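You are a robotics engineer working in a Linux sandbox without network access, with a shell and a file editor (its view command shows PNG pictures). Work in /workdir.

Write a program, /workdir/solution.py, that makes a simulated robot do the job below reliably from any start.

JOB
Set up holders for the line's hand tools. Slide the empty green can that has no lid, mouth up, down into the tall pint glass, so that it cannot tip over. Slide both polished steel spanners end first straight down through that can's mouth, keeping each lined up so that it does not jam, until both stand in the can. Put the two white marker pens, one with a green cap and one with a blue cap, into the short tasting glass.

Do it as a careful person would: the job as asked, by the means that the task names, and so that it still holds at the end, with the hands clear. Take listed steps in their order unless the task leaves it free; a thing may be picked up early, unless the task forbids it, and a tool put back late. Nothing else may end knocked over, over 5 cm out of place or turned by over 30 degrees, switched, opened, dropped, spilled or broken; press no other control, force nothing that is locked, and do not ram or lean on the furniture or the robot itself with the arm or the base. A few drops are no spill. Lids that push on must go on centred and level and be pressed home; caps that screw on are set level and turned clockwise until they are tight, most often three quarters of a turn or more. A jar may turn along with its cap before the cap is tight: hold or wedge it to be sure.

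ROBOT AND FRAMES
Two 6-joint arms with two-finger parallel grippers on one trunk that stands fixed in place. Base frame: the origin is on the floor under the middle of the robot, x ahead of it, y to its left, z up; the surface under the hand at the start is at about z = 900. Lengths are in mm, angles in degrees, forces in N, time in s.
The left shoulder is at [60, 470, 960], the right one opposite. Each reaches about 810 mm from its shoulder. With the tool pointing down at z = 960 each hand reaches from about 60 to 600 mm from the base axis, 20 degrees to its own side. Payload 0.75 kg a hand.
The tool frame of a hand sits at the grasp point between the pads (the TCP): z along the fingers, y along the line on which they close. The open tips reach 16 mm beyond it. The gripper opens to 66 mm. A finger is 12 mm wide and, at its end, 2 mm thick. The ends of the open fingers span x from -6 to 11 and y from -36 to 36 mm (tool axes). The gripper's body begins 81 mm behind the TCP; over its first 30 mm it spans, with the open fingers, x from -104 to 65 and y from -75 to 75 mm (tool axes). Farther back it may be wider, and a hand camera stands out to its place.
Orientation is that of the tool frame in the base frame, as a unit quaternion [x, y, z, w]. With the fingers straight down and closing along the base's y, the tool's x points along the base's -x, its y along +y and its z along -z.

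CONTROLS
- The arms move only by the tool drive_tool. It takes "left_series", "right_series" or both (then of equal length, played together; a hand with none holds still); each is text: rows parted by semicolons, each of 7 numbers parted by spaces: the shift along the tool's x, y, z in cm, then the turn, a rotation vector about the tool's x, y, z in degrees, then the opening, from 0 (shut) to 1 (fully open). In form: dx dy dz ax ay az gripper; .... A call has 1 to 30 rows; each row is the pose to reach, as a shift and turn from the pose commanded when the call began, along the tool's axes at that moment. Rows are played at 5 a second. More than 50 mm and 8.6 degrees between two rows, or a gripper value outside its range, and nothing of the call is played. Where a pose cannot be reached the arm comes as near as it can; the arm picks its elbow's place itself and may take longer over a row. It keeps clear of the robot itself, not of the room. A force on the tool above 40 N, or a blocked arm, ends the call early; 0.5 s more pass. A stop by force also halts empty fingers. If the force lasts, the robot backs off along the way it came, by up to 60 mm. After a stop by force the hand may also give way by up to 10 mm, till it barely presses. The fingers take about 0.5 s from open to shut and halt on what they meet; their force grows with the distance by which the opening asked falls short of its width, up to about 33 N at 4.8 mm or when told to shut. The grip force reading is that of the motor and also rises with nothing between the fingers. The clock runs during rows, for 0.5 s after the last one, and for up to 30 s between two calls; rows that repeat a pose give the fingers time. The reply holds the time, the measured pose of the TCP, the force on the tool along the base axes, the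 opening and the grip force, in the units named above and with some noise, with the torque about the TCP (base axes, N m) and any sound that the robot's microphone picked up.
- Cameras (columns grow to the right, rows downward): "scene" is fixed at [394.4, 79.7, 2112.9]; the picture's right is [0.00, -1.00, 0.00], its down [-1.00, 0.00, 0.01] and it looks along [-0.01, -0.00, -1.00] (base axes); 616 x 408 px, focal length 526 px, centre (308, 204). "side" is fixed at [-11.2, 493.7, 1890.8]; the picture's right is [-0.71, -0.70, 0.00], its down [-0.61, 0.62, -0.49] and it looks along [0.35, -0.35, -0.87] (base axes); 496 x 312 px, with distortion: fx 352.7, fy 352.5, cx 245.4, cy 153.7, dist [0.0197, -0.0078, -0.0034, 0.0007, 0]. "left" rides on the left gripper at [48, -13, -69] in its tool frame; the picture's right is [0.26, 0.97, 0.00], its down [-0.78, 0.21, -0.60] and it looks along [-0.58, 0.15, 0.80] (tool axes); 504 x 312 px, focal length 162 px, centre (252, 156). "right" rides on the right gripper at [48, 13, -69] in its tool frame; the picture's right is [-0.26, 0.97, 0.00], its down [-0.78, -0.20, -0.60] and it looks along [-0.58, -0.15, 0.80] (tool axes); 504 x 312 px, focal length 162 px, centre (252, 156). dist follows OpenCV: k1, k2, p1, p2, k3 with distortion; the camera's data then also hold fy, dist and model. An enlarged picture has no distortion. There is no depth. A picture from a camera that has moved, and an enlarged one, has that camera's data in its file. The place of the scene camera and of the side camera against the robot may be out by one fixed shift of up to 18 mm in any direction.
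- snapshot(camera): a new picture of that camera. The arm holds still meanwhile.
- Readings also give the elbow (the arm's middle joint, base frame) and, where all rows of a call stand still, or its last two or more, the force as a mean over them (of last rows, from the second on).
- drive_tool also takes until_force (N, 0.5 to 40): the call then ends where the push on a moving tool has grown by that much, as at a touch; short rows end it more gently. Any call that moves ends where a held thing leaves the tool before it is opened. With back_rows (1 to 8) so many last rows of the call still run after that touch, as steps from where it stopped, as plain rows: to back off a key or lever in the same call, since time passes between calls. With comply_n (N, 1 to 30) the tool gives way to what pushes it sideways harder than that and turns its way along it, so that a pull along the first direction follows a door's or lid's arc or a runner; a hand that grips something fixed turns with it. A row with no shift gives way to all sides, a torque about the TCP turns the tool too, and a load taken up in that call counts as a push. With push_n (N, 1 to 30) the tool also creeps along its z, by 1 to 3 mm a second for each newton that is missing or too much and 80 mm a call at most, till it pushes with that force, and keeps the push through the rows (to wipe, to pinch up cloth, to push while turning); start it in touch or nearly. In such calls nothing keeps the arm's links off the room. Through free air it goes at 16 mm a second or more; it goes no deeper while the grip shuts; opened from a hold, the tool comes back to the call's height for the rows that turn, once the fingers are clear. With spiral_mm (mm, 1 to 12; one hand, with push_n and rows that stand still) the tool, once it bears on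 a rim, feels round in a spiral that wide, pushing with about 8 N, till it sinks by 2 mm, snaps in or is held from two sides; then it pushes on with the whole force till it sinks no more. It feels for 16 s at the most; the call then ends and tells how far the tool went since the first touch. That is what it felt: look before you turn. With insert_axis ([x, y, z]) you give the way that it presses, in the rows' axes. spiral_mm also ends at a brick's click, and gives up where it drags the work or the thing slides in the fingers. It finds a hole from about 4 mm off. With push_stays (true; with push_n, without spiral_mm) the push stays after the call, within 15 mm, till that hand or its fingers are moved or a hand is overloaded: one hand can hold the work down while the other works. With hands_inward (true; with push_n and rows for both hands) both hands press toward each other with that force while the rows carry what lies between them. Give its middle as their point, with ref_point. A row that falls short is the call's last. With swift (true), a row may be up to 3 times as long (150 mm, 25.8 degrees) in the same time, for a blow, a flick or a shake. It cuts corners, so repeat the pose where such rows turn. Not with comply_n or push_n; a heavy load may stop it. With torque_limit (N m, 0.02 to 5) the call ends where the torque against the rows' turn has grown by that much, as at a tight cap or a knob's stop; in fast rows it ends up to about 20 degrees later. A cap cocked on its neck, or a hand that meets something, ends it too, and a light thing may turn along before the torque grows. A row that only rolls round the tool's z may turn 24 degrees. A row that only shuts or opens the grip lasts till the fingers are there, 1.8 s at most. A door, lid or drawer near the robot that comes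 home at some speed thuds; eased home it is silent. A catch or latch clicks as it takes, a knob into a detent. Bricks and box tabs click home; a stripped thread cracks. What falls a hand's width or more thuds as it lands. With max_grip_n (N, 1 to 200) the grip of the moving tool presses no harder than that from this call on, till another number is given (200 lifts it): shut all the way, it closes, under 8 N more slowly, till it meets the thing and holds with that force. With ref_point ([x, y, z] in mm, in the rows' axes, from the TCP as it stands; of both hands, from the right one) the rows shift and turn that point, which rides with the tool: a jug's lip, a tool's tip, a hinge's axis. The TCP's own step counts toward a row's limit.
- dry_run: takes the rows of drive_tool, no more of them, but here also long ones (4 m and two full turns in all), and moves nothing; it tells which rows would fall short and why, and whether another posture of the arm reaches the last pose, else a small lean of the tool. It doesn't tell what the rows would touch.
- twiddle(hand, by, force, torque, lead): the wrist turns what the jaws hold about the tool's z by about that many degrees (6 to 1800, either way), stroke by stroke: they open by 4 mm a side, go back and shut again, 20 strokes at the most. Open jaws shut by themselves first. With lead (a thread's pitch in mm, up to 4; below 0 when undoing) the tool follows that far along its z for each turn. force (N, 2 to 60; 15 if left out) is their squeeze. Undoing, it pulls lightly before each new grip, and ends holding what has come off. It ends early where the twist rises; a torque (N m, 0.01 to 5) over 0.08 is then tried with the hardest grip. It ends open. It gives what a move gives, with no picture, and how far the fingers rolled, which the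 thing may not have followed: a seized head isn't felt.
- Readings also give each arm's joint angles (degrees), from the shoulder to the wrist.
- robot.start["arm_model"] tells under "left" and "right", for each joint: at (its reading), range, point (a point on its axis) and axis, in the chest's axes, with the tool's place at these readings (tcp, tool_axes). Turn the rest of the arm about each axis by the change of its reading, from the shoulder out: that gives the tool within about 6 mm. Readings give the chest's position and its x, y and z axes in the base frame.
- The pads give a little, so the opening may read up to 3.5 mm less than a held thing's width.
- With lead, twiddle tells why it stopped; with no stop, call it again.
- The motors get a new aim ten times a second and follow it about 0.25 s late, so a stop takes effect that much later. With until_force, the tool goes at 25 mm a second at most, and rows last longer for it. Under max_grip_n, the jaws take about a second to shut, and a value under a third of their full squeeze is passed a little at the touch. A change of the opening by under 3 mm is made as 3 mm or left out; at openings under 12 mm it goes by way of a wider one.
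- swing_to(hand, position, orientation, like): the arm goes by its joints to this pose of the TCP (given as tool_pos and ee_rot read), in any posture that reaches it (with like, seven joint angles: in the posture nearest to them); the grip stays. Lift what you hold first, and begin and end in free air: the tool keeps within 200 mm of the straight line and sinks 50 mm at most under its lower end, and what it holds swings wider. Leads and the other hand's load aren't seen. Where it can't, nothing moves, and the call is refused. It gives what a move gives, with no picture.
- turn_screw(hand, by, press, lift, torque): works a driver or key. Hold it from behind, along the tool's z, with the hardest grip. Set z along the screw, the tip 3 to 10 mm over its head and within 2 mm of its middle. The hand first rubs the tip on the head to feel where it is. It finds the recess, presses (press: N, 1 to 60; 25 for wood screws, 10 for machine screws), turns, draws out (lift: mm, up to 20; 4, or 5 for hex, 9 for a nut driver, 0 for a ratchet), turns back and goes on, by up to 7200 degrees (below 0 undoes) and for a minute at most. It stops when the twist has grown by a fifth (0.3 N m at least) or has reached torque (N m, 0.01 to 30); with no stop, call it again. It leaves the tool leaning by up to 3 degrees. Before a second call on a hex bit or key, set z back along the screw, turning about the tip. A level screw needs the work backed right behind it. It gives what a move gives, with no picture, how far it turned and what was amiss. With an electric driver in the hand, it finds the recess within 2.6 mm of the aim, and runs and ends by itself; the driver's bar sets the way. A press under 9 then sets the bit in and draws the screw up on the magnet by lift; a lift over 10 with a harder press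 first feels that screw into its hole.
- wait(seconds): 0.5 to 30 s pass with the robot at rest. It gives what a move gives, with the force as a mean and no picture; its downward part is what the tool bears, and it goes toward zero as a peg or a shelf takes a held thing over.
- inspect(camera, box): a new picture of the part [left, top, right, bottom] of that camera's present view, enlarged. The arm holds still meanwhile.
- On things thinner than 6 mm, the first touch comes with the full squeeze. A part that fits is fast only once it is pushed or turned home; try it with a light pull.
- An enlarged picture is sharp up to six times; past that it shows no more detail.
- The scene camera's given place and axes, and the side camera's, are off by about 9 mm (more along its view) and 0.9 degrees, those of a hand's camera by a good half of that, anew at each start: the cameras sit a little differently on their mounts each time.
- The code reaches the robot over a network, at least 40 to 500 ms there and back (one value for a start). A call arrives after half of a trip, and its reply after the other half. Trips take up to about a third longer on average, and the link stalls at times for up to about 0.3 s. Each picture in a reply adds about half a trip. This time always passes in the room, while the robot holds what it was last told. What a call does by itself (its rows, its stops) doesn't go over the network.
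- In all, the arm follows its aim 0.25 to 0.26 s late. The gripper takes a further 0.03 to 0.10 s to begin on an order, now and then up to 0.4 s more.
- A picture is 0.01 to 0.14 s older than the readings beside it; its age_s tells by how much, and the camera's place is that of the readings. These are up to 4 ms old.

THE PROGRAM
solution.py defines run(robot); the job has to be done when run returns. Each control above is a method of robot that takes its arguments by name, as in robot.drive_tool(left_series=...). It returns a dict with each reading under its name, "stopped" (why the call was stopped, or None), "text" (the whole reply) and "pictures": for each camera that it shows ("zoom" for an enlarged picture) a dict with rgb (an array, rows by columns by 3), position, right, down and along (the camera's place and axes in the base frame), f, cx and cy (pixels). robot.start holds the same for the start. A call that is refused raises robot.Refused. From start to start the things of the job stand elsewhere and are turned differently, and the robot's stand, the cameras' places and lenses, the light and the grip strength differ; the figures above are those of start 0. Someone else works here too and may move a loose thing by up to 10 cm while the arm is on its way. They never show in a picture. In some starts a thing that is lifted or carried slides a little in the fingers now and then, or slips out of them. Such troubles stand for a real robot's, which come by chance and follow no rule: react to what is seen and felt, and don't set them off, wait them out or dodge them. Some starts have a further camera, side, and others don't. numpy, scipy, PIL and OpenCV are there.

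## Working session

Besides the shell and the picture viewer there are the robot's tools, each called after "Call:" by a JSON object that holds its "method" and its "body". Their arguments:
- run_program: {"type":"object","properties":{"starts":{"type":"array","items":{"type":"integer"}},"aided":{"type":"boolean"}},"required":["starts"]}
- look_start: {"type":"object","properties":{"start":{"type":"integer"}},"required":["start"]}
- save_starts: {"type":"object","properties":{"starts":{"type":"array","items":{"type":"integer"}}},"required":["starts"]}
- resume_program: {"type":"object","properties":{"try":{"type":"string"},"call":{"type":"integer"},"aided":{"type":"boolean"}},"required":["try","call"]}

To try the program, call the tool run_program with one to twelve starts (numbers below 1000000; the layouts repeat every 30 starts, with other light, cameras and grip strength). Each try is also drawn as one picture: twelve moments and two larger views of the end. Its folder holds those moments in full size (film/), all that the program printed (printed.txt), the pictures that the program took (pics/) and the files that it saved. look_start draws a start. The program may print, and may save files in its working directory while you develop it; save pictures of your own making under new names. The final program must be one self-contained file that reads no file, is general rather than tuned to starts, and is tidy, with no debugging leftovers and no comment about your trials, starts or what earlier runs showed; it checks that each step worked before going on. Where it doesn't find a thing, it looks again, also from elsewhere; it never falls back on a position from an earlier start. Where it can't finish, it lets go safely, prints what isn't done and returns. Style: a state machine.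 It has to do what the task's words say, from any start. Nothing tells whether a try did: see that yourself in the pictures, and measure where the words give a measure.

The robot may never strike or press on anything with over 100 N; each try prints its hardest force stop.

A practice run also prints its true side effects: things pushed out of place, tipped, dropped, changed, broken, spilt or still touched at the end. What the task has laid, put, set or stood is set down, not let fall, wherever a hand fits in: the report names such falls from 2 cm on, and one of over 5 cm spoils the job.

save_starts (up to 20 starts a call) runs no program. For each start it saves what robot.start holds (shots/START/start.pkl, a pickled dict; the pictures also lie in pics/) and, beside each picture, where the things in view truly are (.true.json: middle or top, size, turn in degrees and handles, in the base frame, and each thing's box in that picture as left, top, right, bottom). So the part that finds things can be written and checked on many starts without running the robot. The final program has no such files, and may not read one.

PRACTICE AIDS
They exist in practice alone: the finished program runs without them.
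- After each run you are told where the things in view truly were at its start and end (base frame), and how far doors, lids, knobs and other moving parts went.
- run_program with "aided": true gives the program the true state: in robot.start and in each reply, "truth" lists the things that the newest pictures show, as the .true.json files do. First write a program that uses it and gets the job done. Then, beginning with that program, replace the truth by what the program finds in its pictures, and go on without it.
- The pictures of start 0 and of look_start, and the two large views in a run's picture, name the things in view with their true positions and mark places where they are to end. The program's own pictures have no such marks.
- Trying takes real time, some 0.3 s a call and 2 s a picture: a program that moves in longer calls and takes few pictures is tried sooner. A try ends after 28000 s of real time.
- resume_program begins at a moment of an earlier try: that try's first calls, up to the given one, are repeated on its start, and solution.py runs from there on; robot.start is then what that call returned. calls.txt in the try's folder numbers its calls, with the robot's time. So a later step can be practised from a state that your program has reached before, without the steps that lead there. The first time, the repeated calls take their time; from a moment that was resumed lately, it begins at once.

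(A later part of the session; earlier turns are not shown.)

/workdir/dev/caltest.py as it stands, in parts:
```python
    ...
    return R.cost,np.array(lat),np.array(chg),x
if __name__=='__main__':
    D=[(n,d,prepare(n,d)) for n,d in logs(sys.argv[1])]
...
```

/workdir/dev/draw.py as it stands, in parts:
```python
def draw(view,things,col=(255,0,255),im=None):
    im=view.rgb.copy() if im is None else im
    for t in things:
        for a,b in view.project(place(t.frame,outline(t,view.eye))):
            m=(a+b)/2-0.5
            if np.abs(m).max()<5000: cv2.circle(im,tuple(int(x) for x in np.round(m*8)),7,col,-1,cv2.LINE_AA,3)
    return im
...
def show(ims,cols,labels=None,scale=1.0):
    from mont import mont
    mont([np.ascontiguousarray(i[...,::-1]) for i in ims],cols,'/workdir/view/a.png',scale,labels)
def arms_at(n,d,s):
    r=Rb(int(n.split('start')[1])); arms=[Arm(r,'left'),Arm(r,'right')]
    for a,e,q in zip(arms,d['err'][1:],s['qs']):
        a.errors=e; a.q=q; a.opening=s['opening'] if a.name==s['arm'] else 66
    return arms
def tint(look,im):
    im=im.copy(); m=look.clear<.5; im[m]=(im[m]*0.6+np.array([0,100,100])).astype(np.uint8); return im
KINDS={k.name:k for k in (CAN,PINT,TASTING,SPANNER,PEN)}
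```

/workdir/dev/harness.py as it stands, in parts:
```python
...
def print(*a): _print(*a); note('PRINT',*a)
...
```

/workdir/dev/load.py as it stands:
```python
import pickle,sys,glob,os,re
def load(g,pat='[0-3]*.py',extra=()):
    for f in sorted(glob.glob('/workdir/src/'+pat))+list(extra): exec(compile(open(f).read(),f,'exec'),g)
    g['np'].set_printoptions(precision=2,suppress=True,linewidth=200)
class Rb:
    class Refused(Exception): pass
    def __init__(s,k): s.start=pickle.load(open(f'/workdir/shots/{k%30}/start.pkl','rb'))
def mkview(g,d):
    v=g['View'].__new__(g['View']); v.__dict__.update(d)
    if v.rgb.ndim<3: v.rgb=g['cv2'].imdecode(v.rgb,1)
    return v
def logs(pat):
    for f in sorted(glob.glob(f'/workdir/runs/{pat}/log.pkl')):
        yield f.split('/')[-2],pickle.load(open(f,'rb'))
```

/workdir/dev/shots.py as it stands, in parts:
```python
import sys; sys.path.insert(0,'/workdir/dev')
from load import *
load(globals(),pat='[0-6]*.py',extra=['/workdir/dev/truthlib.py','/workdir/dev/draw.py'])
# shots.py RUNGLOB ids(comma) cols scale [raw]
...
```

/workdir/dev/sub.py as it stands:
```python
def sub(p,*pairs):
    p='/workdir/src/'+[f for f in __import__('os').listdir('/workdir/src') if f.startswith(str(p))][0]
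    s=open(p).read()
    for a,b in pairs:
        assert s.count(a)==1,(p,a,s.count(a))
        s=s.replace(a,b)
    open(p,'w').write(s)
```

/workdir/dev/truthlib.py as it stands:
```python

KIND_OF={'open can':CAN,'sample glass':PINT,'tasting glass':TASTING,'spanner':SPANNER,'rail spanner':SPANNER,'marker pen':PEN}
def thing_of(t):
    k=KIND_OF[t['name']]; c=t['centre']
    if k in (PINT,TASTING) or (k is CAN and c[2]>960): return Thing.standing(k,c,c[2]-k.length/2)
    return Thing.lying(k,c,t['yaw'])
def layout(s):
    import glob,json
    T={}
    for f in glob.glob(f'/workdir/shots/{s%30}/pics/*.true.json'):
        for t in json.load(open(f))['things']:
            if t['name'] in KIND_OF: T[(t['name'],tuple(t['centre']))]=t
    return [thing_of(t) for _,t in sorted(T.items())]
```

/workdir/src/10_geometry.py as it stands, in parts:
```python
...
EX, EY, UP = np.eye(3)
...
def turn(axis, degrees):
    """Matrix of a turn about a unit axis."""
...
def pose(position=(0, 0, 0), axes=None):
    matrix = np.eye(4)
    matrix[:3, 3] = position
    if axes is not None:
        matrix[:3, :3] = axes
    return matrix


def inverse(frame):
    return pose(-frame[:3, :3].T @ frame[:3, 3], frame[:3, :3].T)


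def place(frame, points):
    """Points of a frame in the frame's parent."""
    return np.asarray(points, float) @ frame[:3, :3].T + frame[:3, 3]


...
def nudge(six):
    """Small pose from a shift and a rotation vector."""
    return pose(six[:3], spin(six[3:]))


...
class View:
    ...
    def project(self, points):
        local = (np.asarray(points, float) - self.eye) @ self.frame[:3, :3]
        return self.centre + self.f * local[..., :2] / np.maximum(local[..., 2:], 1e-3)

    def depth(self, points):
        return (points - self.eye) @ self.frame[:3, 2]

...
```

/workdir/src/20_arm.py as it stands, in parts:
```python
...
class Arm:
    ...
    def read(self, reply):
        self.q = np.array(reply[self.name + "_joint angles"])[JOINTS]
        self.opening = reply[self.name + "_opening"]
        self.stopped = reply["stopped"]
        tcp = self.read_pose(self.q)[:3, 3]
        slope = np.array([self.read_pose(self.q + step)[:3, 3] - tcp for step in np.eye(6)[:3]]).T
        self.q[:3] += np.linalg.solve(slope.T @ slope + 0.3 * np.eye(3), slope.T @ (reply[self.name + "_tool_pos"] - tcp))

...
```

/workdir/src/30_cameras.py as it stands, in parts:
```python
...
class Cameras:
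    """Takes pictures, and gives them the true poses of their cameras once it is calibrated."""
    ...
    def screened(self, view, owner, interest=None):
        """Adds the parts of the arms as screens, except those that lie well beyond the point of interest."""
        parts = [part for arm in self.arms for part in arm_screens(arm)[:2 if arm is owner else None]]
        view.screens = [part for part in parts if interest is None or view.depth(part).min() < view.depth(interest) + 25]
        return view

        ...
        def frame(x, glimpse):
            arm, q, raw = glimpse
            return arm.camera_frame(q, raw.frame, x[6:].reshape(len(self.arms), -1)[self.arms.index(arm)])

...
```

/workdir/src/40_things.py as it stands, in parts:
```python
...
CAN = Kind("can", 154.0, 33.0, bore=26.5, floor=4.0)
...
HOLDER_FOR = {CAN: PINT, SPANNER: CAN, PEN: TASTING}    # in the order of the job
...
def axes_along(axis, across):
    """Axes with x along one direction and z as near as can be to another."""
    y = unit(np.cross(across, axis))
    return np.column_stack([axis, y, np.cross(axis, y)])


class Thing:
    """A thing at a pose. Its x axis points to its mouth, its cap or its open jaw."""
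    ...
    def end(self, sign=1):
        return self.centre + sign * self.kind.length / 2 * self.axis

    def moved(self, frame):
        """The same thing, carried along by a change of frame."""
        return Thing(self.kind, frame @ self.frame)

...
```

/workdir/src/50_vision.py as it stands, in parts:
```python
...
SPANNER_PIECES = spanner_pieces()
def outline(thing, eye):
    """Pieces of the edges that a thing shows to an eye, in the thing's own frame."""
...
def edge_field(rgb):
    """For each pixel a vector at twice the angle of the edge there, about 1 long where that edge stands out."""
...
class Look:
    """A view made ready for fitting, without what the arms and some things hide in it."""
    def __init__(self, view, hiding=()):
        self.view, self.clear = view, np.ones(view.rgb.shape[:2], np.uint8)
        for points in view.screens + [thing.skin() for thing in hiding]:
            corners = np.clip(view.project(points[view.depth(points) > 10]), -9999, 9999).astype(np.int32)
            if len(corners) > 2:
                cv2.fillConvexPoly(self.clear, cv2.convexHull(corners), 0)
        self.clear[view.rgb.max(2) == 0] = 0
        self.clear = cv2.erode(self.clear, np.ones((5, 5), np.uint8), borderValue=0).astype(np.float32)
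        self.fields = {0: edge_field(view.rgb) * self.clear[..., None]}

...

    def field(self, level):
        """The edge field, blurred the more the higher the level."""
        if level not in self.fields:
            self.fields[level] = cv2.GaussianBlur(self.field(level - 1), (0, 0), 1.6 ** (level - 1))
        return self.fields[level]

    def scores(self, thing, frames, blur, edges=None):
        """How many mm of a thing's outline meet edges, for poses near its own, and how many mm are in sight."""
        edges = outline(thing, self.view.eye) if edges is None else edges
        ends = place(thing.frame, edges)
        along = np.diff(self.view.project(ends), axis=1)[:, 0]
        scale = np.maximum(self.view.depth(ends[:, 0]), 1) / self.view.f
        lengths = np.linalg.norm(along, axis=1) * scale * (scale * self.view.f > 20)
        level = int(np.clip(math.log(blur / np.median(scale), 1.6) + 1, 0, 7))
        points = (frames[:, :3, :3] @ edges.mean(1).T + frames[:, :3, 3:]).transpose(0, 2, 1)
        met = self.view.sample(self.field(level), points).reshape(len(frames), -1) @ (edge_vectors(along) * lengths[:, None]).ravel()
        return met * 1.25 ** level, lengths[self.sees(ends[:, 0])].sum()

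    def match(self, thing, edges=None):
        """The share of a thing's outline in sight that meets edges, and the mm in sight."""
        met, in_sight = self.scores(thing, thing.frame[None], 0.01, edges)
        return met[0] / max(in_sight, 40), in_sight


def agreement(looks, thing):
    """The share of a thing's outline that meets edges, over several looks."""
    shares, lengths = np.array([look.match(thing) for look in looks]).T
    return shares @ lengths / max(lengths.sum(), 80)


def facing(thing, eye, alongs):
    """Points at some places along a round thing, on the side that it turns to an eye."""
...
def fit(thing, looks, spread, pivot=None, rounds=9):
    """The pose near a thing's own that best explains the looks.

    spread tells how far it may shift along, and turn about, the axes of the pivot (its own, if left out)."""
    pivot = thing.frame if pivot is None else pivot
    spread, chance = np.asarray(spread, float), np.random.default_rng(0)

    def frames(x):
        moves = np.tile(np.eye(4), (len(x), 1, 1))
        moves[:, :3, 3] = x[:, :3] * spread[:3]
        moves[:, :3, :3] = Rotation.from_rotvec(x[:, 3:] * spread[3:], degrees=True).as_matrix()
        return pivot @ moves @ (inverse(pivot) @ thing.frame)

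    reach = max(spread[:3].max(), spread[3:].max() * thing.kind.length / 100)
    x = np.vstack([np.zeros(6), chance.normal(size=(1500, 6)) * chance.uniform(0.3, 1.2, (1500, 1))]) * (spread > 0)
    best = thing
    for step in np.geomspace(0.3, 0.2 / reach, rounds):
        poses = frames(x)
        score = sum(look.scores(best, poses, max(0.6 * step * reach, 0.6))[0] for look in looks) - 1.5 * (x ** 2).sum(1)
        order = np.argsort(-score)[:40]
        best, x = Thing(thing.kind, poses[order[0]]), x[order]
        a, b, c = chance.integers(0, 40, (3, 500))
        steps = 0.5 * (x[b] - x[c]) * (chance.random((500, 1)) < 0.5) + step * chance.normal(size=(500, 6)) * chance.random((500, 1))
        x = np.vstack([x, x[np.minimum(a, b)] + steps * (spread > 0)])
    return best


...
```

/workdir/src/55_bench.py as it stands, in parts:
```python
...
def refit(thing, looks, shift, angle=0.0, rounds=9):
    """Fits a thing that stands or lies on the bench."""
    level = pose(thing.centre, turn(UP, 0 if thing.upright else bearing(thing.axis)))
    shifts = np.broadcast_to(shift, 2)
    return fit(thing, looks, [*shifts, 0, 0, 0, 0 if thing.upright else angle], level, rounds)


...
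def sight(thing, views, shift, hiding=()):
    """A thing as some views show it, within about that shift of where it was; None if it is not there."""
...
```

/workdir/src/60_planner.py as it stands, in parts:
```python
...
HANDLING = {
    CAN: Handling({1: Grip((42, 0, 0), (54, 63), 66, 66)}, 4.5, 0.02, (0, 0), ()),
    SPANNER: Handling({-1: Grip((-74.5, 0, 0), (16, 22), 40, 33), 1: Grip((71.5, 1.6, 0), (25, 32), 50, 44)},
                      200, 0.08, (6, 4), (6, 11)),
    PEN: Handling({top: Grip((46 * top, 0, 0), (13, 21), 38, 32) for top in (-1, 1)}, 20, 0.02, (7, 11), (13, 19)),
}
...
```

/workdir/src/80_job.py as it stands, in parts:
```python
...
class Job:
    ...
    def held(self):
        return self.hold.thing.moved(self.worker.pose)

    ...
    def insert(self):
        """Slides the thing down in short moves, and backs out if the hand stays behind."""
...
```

View /workdir/view/a.png

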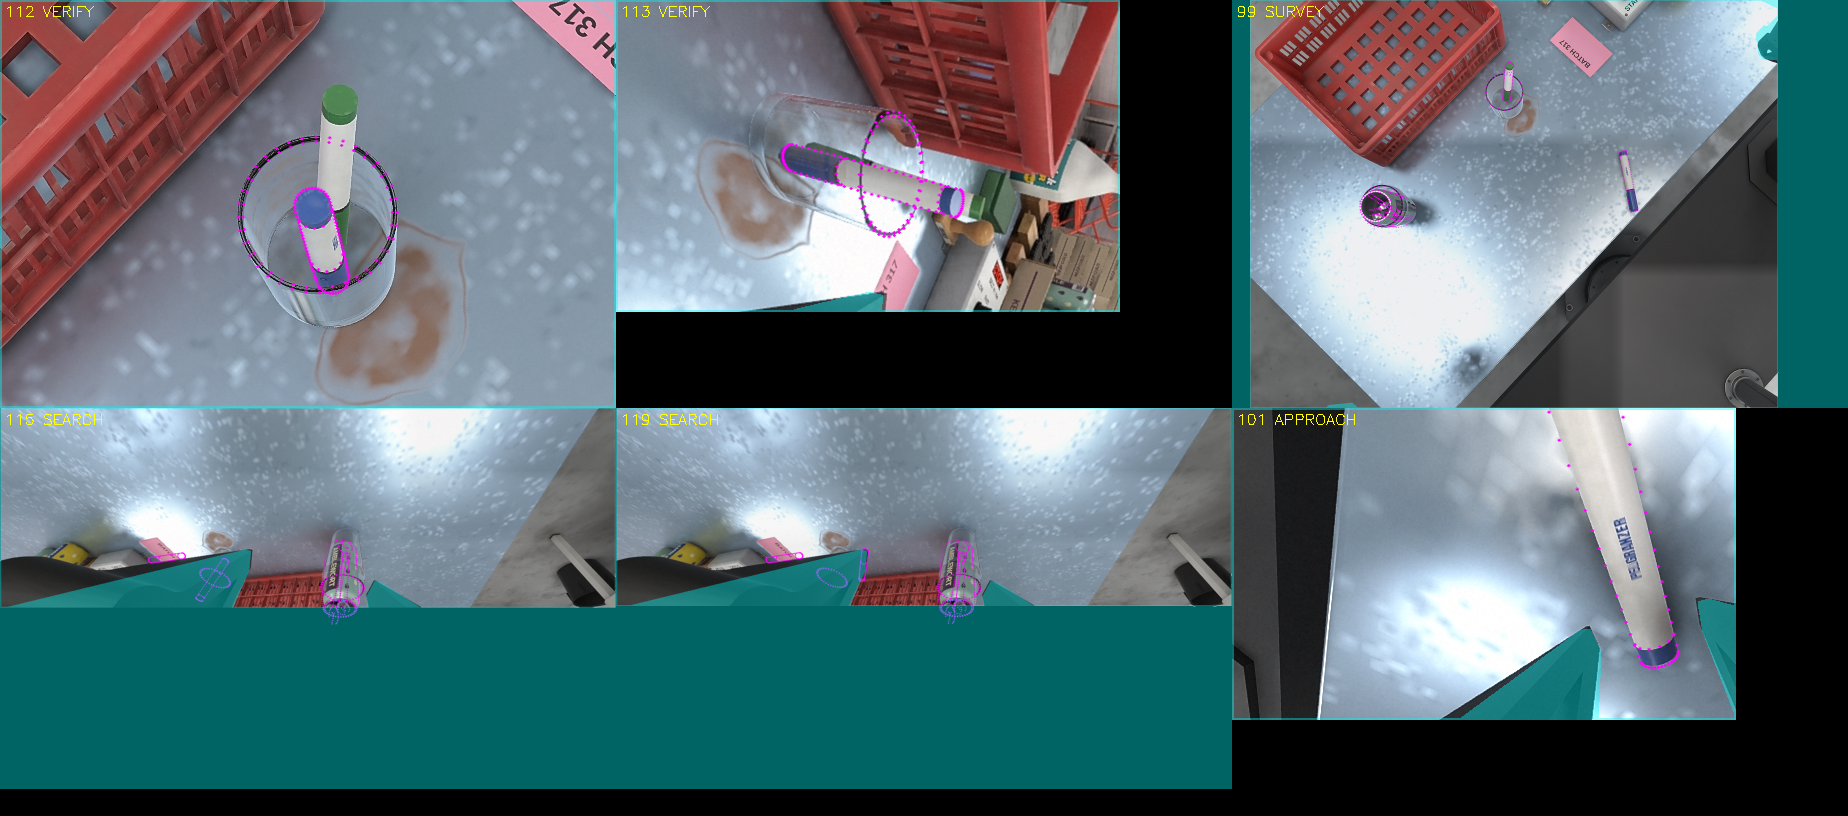

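```bash
cd /workdir; python3 - <<'E'
import sys; sys.path.insert(0,'/workdir/dev')
from sub import sub
sub(50,("RINGS = {CAN: [(77, 29.3), (77, 26.7)],","RINGS = {CAN: [(77, 29.3), (77, 26.7), (-69, 33)],"),
('''        return SPANNER_PIECES * np.where([False, False, True], averted[:, None, None], 1)
''','''        joined = np.linalg.norm(SPANNER_PIECES[1:, 0] - SPANNER_PIECES[:-1, 1], axis=1) < 0.1
        corners = SPANNER_PIECES[1:, 0][joined & (averted[1:] != averted[:-1])]
        return np.concatenate([SPANNER_PIECES * np.where([False, False, True], averted[:, None, None], 1),
                               np.stack([corners, corners * [1, 1, -1]], 1)])
'''),
('''    """A view made ready for fitting, without what the arms and some things hide in it."""

    def __init__(self, view, hiding=()):
''','''    """A view made ready for fitting, without what the arms and some things hide, and without the edges of others."""

    def __init__(self, view, hiding=(), behind=()):
'''),
('''        self.clear[view.rgb.max(2) == 0] = 0
''','''        for thing in behind:
            edges = place(thing.frame, outline(thing, view.eye))
            edges = view.project(edges[view.depth(edges).min(1) > 20]).astype(np.int32)
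            cv2.polylines(self.clear, list(edges), False, 0, math.ceil(2 * view.f / np.linalg.norm(thing.end() - view.eye)))
        self.clear[view.rgb.max(2) == 0] = 0
'''))
E
cat > dev/heldtest.py <<'E'
import sys,time; sys.path.insert(0,'/workdir/dev')
from load import *
load(globals(),pat='[0-6]*.py',extra=['/workdir/dev/truthlib.py','/workdir/dev/draw.py'])
def gauge(d):
    s=d['shots'][0]; v=mkview(globals(),s['view']); v.screens=getattr(v,'screens',[]); L=Look(v)
    T=[thing_of(t) for t in (s.get('truth0') or d['truth0']) if t['name'] in KIND_OF]; A=[];B=[]
    for t in T:
        u=refit(t,[L],8,2); A.append(t.centre); B.append(u.centre)
    A,B=np.array(A),np.array(B)
    x=least_squares(lambda x:(place(pose([x[0],x[1],0],turn(UP,x[2])),A)-B)[:,:2].ravel(),np.zeros(3),loss='soft_l1').x
    return pose([x[0],x[1],0],turn(UP,x[2]))
def sets019():
    for n,d in logs('019*'):
        G=gauge(d); S=d['shots']
        for i,s in enumerate(S):
            if s['label'][4:]=='entry' and s['opening']>8:
                arms=arms_at(n,d,s); w=[a for a in arms if a.name==s['arm']][0]; o=arms[1-arms.index(w)]; C=Cameras.__new__(Cameras); C.arms=arms
                kind=KINDS[s['kind']]; held=Thing(kind,s['tool']@s['hold']); h=Thing(HOLDER_FOR[kind],s['holder'])
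                vs=[C.screened(mkview(globals(),x['view']),own,held.centre) for x,own in zip(S[i:i+3],(o,None,w))]
                t=min((t for t in S[i+2]['truth']+s['truth'] if KIND_OF.get(t['name']) is kind),key=lambda t:np.linalg.norm(t['centre']-held.centre))
                h=sight(h,vs[:2],8,[held]) or h
                yield f'{n[9:]}:{i} {kind.name[:3]}{s["top"]:+d}',held,s['tool'],s['top'],h,vs,place(G,t['centre'])
if __name__=='__main__':
    pickle.dump([(n,(t.kind.name,t.frame),tool,top,(h.kind.name,h.frame),[v.__dict__ for v in vs],c) for n,t,tool,top,h,vs,c in sets019()],open('/tmp/held019.pkl','wb'))
E
python3 dev/heldtest.py; cat > /tmp/s.py <<'E'
import sys; sys.path.insert(0,'/workdir/dev')
from heldtest import *
ims=[]
for n,(k,f),tool,top,(hk,hf),vs,c in pickle.load(open('/tmp/held019.pkl','rb')):
    t=Thing(KINDS[k],f); h=Thing(KINDS[hk],hf); vs=[mkview(globals(),v) for v in vs]
    looks=[Look(v,behind=[h]) for v in vs]
    grip=place(t.frame,HANDLING[t.kind].grips[top].spot); piv=pose(grip,axes_along(t.axis,tool[:3,2]))
    a=fit(t,looks,[3,2,2.5,1.5,5,1.5],piv); b=fit(t,looks,[12,2,4,3,18,6],piv,12)
    R=piv[:3,:3]
    print(n,'nominal',(t.centre-c)@R,'narrow',(a.centre-c)@R,'wide',(b.centre-c)@R,np.array([l.match(a) for l in looks]).ravel(),round(sum(np.prod(l.match(b))-np.prod(l.match(a)) for l in looks)))
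    ims.append(tint(looks[2],draw(vs[2],[a])))
show(ims,5,scale=0.7)
E
python3 /tmp/s.py
```

```text
1:23 can+1 nominal [-0.92 -2.66 -1.69] narrow [ 0.65 -2.14  0.38] wide [ 0.66 -2.16  0.37] [  0.49 501.03   0.71 514.6    0.12 259.42] 0
1:37 spa-1 nominal [-3.28  2.26 -0.14] narrow [-0.03  1.32  0.43] wide [0.16 1.77 0.45] [  0.55 356.93   0.33 234.99   0.42 202.1 ] 9
1:51 spa-1 nominal [-3.25  2.17 -0.08] narrow [-2.06  0.97  0.36] wide [1.25 0.78 0.32] [  0.34 359.14   0.46 229.9    0.3  205.66] 15
1:65 pen-1 nominal [ 4.2  -2.75  1.31] narrow [-0.94 -1.37  1.62] wide [-1.05 -1.35  1.62] [  0.62 265.33   0.49  67.8    0.57 148.73] 0
1:79 pen+1 nominal [-2.11 -0.36  2.36] narrow [-3.81 -0.93  2.61] wide [-4.05 -0.81  2.76] [  0.46 279.55   0.28 121.78   0.44 155.56] 4
3:23 can+1 nominal [-0.62  1.92 -6.22] narrow [-0.59 -0.15 -0.52] wide [-0.67 -0.2  -0.51] [  0.3  481.58   0.61 502.88   0.45 282.56] 10
3:37 spa+1 nominal [ 2.07  2.75 -7.63] narrow [-1.32  0.45  0.04] wide [-1.47  0.37 -0.03] [  0.61 374.81   0.18 162.6    0.69 218.01] 4
3:65 pen-1 nominal [-2.86 -1.77 -1.51] narrow [-1.83 -1.07  0.52] wide [-1.69 -1.05  0.53] [  0.65 227.18   0.57 125.2    0.53 158.87] 1
3:79 pen-1 nominal [ 2.55 -1.41 -0.21] narrow [-0.   -0.53 -0.2 ] wide [ 0.12 -0.61 -0.13] [  0.61 261.37   0.46 105.16   0.42 152.6 ] -2
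8:23 can+1 nominal [-0.56 -2.4  -3.31] narrow [ 0.06 -0.82  0.96] wide [ 0.11 -1.01  0.99] [  0.43 527.32   0.41 582.14   0.45 242.29] 2
8:37 spa-1 nominal [ 0.07  0.54 -1.67] narrow [0.96 2.47 0.29] wide [0.85 2.56 0.38] [  0.61 374.87   0.11 167.08   0.68 203.08] -1
8:51 spa-1 nominal [ 3.3   2.07 -2.81] narrow [0.64 4.37 0.97] wide [0.52 3.99 0.93] [  0.38 375.01   0.41 168.5    0.28 192.54] -17
8:79 pen-1 nominal [0.35 1.41 1.21] narrow [-1.94 -0.73  0.34] wide [-2.04 -0.67  0.31] [  0.65 271.46   0.59 140.56   0.5  148.19] 2
```

View /workdir/view/a.png

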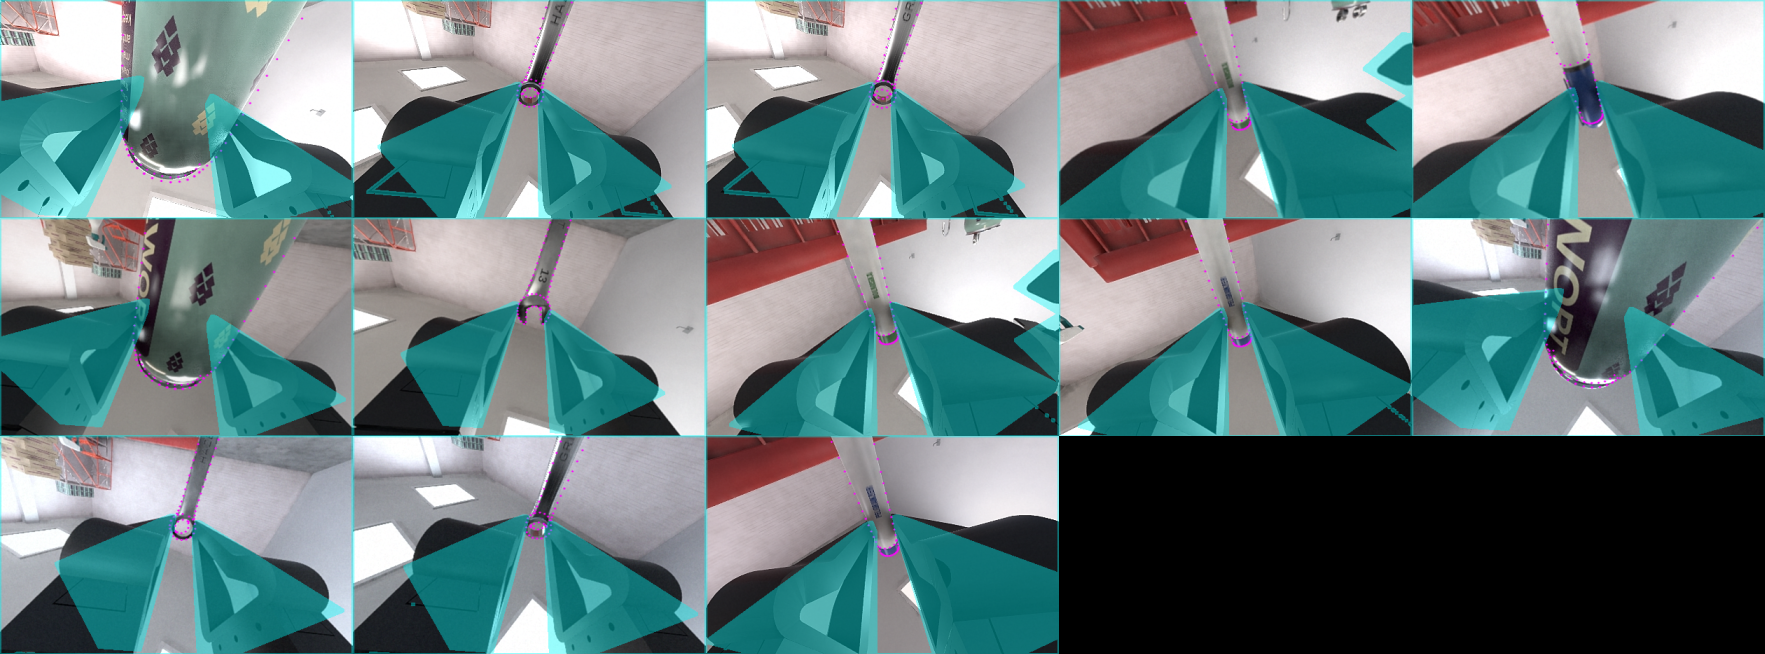

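```bash
cd /workdir; cat > /tmp/s.py <<'E'
import sys; sys.path.insert(0,'/workdir/dev')
from heldtest import *
def evidence(looks,t): return sum(np.prod(l.match(t)) for l in looks)
def best_of(t,looks,close,far,pivot):
    near=fit(t,looks,close,pivot); slid=fit(t,looks,far,pivot,12); slid=fit(slid,looks,np.array(close)/2,slid.frame@inverse(t.frame)@pivot)
    return slid if evidence(looks,slid)>1.1*evidence(looks,near)+5 else near
def two(t,piv,own,looks):
    a=best_of(t,[own],[2.5,1,1.5,1,4,1.5],[10,1.5,3,2,15,7],piv)
    piv=a.frame@inverse(t.frame)@piv
    return a,best_of(a,looks,[2,2,2.5,1,4,0.7],[2.5,2.5,4,1,15,1],piv)
rng=np.random.default_rng(1)
for n,(k,f),tool,top,(hk,hf),vs,c in pickle.load(open('/tmp/held019.pkl','rb')):
    t=Thing(KINDS[k],f); h=Thing(KINDS[hk],hf); vs=[mkview(globals(),v) for v in vs]
    looks=[Look(v,behind=[h]) for v in vs]
    grip=place(t.frame,HANDLING[t.kind].grips[top].spot); piv=pose(grip,axes_along(t.axis,tool[:3,2]))
    a,b=two(t,piv,looks[2],looks[:2]); R=piv[:3,:3]
    E=[]
    for i in range(6):
        M=piv@nudge(rng.uniform(-1,1,6)*[10,0,2,0,15,6])@inverse(piv)
        E.append(np.linalg.norm(two(t.moved(M),M@piv,looks[2],looks[:2])[1].foot-b.foot))
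    print(n,'own',(a.centre-c)@R,round(looks[2].match(a)[0],2),'final',(b.centre-c)@R,np.array([l.match(b)[0] for l in looks[:2]]),np.round(E))
E
python3 /tmp/s.py
```

```text
1:23 can+1 own [-0.87 -1.05  2.01] 0.62 final [ 0.81 -2.24  0.37] [0.49 0.71] [0. 0. 0. 0. 0. 1.]
1:37 spa-1 own [-22.99  12.22  53.96] 0.52 final [-0.3   9.3   2.82] [0.48 0.18] [180. 163. 180. 182. 162. 154.]
1:51 spa-1 own [-44.53  14.05  70.78] 0.41 final [-44.55  13.93  67.3 ] [0.09 0.06] [ 1.  1.  7. 20.  0.  0.]
1:65 pen-1 own [-0.74 -1.5   2.54] 0.61 final [-0.77 -1.06  1.57] [0.62 0.55] [12. 82. 98.  0. 81. 13.]
1:79 pen+1 own [-2.67 -0.79  2.75] 0.56 final [-4.07 -1.51  2.5 ] [0.49 0.3 ] [  0.  10.   0.   0.   0. 125.]
3:23 can+1 own [-0.54  0.06 -1.01] 0.56 final [-0.33 -0.1  -0.54] [0.33 0.59] [0. 0. 0. 0. 0. 0.]
3:37 spa+1 own [-1.05  0.78 -1.97] 0.71 final [-1.29  1.   -0.18] [0.6  0.28] [1. 1. 1. 1. 2. 3.]
3:65 pen-1 own [-3.84 -1.28  2.24] 0.68 final [-2.14 -0.81  0.44] [0.65 0.6 ] [0. 8. 0. 8. 0. 0.]
3:79 pen-1 own [-0.68 -0.73  2.13] 0.46 final [ 0.77 -1.33  0.07] [0.63 0.53] [113.   2.   2. 117. 122.  69.]
8:23 can+1 own [-1.06 -1.12  2.33] 0.44 final [ 0.12 -1.12  0.86] [0.45 0.42] [0. 0. 6. 5. 0. 0.]
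8:37 spa-1 own [0.97 2.61 3.74] 0.73 final [0.38 5.8  1.24] [0.59 0.3 ] [2. 1. 8. 1. 1. 0.]
8:51 spa-1 own [-43.08  15.05  66.99] 0.54 final [-44.33  13.96  66.59] [0.07 0.05] [161.   2.   4.  49.  12.  12.]
8:79 pen-1 own [-0.51 -0.93  3.45] 0.57 final [-1.09 -1.23  0.46] [0.68 0.63] [  1. 107.   0.  87.   0.   1.]
```

```bash
cd /workdir; python3 - <<'E'
import sys; sys.path.insert(0,'/workdir/dev')
from sub import sub
s=open('src/50_vision.py').read()
a=s.index("    def field(self, level):"); b=s.index("def agreement(")
s=s[:a]+'''    def field(self, level):
        """The edge field and what is in sight, blurred the more the higher the level."""
        if level not in self.fields:
            self.fields[level] = cv2.GaussianBlur(self.field(level - 1), (0, 0), 1.6 ** (level - 1))
        return self.fields[level]

    def scale(self, thing):
        """The mm to a pixel at a thing."""
        return max(self.view.depth(thing.centre), 60) / self.view.f

    def scores(self, edges, frames, blur=0.1):
        """For each of some poses: how many pixels of an outline meet edges, and how many are in sight."""
        level = int(np.clip(math.log(blur, 1.6) + 1, 0, 7))
        ends = np.vstack([edges.transpose(2, 1, 0).reshape(3, -1), np.ones(2 * len(edges))])
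        x, y, z = (np.float32(inverse(self.view.frame)[:3] @ frames) @ np.float32(ends)).transpose(1, 0, 2)
        zoom = np.float32(self.view.f) / np.where(z > 20, z, np.float32(1e-3))
        (u0, u1), (v0, v1) = (np.split(part * zoom + np.float32(centre - 0.5), 2, 1) for part, centre in zip((x, y), self.view.centre))
        field = cv2.remap(self.field(level), np.clip((u0 + u1) / 2, -9, 9999), np.clip((v0 + v1) / 2, -9, 9999), cv2.INTER_LINEAR)
        u, v = u1 - u0, v1 - v0
        length = np.hypot(u, v) + 1e-3
        met = ((u * u - v * v) * field[..., 0] + 2 * u * v * field[..., 1]) / length
        return met.sum(1) * 1.25 ** level, (length * field[..., 2]).sum(1)

    def match(self, thing, edges=None):
        """The share of a thing's outline in sight that meets edges, and the mm in sight."""
        edges = outline(thing, self.view.eye) if edges is None else edges
        met, in_sight = np.ravel(self.scores(edges, thing.frame[None])) * self.scale(thing)
        return met / max(in_sight, 40), in_sight


'''+s[b:]
open('src/50_vision.py','w').write(s)
sub(50,("self.fields = {0: edge_field(view.rgb) * self.clear[..., None]}","self.fields = {0: np.dstack([edge_field(view.rgb) * self.clear[..., None], self.clear])}"),
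('''    x = np.vstack([np.zeros(6), chance.normal(size=(1500, 6)) * chance.uniform(0.3, 1.2, (1500, 1))]) * (spread > 0)
    best = thing
''','''    x = np.vstack([np.zeros(6), chance.normal(size=(1500, 6)) * chance.uniform(0.3, 1.2, (1500, 1))])
    best = thing
'''),
('''        poses = frames(x)
        score = sum(look.scores(best, poses, max(0.6 * step * reach, 0.6))[0] for look in looks) - 1.5 * (x ** 2).sum(1)
''','''        x = np.clip(x, -2.5, 2.5) * (spread > 0)
        poses, score = frames(x), -1.5 * (x ** 2).sum(1)
        for look in looks:
            scale = look.scale(thing)
            met, in_sight = look.scores(outline(best, look.view.eye), poses, max(0.6 * step * reach, 0.6) / scale)
            score += (met - 0.12 * in_sight) * scale
'''),("steps * (spread > 0)])","steps])"))
E
sed -i 's/^def evidence.*/def evidence(looks,t,t0): return sum((l.match(t)[0]-0.12)*l.match(t)[1]\/l.scale(t)*l.scale(t0) for l in looks)/; s/evidence(looks,slid)/evidence(looks,slid,t)/; s/evidence(looks,near)/evidence(looks,near,t)/' /tmp/s.py; time python3 /tmp/s.py
```

```text
1:23 can+1 own [-1.12 -1.02  2.09] 0.62 final [ 0.92 -2.18  0.34] [0.49 0.7 ] [0. 0. 0. 3. 0. 0.]
1:37 spa-1 own [-6.38  8.02 26.63] 0.49 final [-2.63  0.51  0.29] [0.52 0.48] [1. 3. 0. 3. 2. 2.]
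1:51 spa-1 own [-7.41  8.16 30.17] 0.48 final [-2.58 -0.81  0.48] [0.38 0.45] [2. 3. 4. 2. 2. 2.]
1:65 pen-1 own [-0.57 -1.5   2.22] 0.62 final [-0.99 -1.01  1.52] [0.64 0.51] [12. 13.  0.  0.  1.  0.]
1:79 pen+1 own [-2.73 -0.8   2.57] 0.59 final [-4.04 -1.65  2.47] [0.49 0.3 ] [0. 0. 0. 0. 0. 0.]
3:23 can+1 own [-1.74  0.2  -1.34] 0.57 final [-0.13 -0.01 -0.57] [0.34 0.57] [0. 0. 0. 0. 0. 0.]
3:37 spa+1 own [-1.35  1.19 -4.58] 0.69 final [-1.38  1.04 -0.19] [0.6 0.3] [0. 0. 0. 0. 3. 0.]
3:65 pen-1 own [-3.68 -1.27  2.29] 0.69 final [-2.04 -0.86  0.47] [0.62 0.58] [0. 0. 0. 0. 0. 0.]
3:79 pen-1 own [ 5.51 -0.72  2.5 ] 0.53 final [ 1.32 -1.44  0.15] [0.61 0.51] [1. 2. 2. 1. 0. 2.]
8:23 can+1 own [-4.11 -1.11  2.65] 0.52 final [ 0.15 -1.15  0.97] [0.44 0.43] [ 8.  5.  0.  8. 10.  9.]
8:37 spa-1 own [1.4 1.9 0.7] 0.68 final [0.99 5.21 1.04] [0.6  0.29] [2. 2. 2. 2. 2. 0.]
8:51 spa-1 own [-10.11   9.54  33.02] 0.42 final [-0.37 13.46  4.7 ] [0.38 0.23] [15.  6. 17. 17.  6.  6.]
8:79 pen-1 own [-0.33 -0.83  2.9 ] 0.55 final [-1.18 -1.37  0.48] [0.66 0.63] [1. 0. 0. 1. 0. 0.]
real	0m28.941s
user	0m29.221s
sys	0m0.575s
```

```bash
cd /workdir; ls; ls src dev; wc -l src/*
```

```text
dev
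exp
pics
runs
shots
solution.py
src
start0
view
dev:
ba.py
base0.py
build.sh
cal.py
caltest.py
draw.py
dyn.py
fitbox.py
harness.py
heldtest.py
lag.py
load.py
mk.sh
mkcal.py
mont.py
ortho.py
ov.py
plantest.py
shots.py
show.py
sub.py
summ.py
tex.py
truthlib.py

src:
00_head.py
10_geometry.py
20_arm.py
30_cameras.py
40_things.py
50_vision.py
55_bench.py
60_planner.py
80_job.py
   15 src/00_head.py
  140 src/10_geometry.py
  244 src/20_arm.py
  187 src/30_cameras.py
  147 src/40_things.py
  219 src/50_vision.py
  192 src/55_bench.py
  261 src/60_planner.py
  352 src/80_job.py
 1757 total
```

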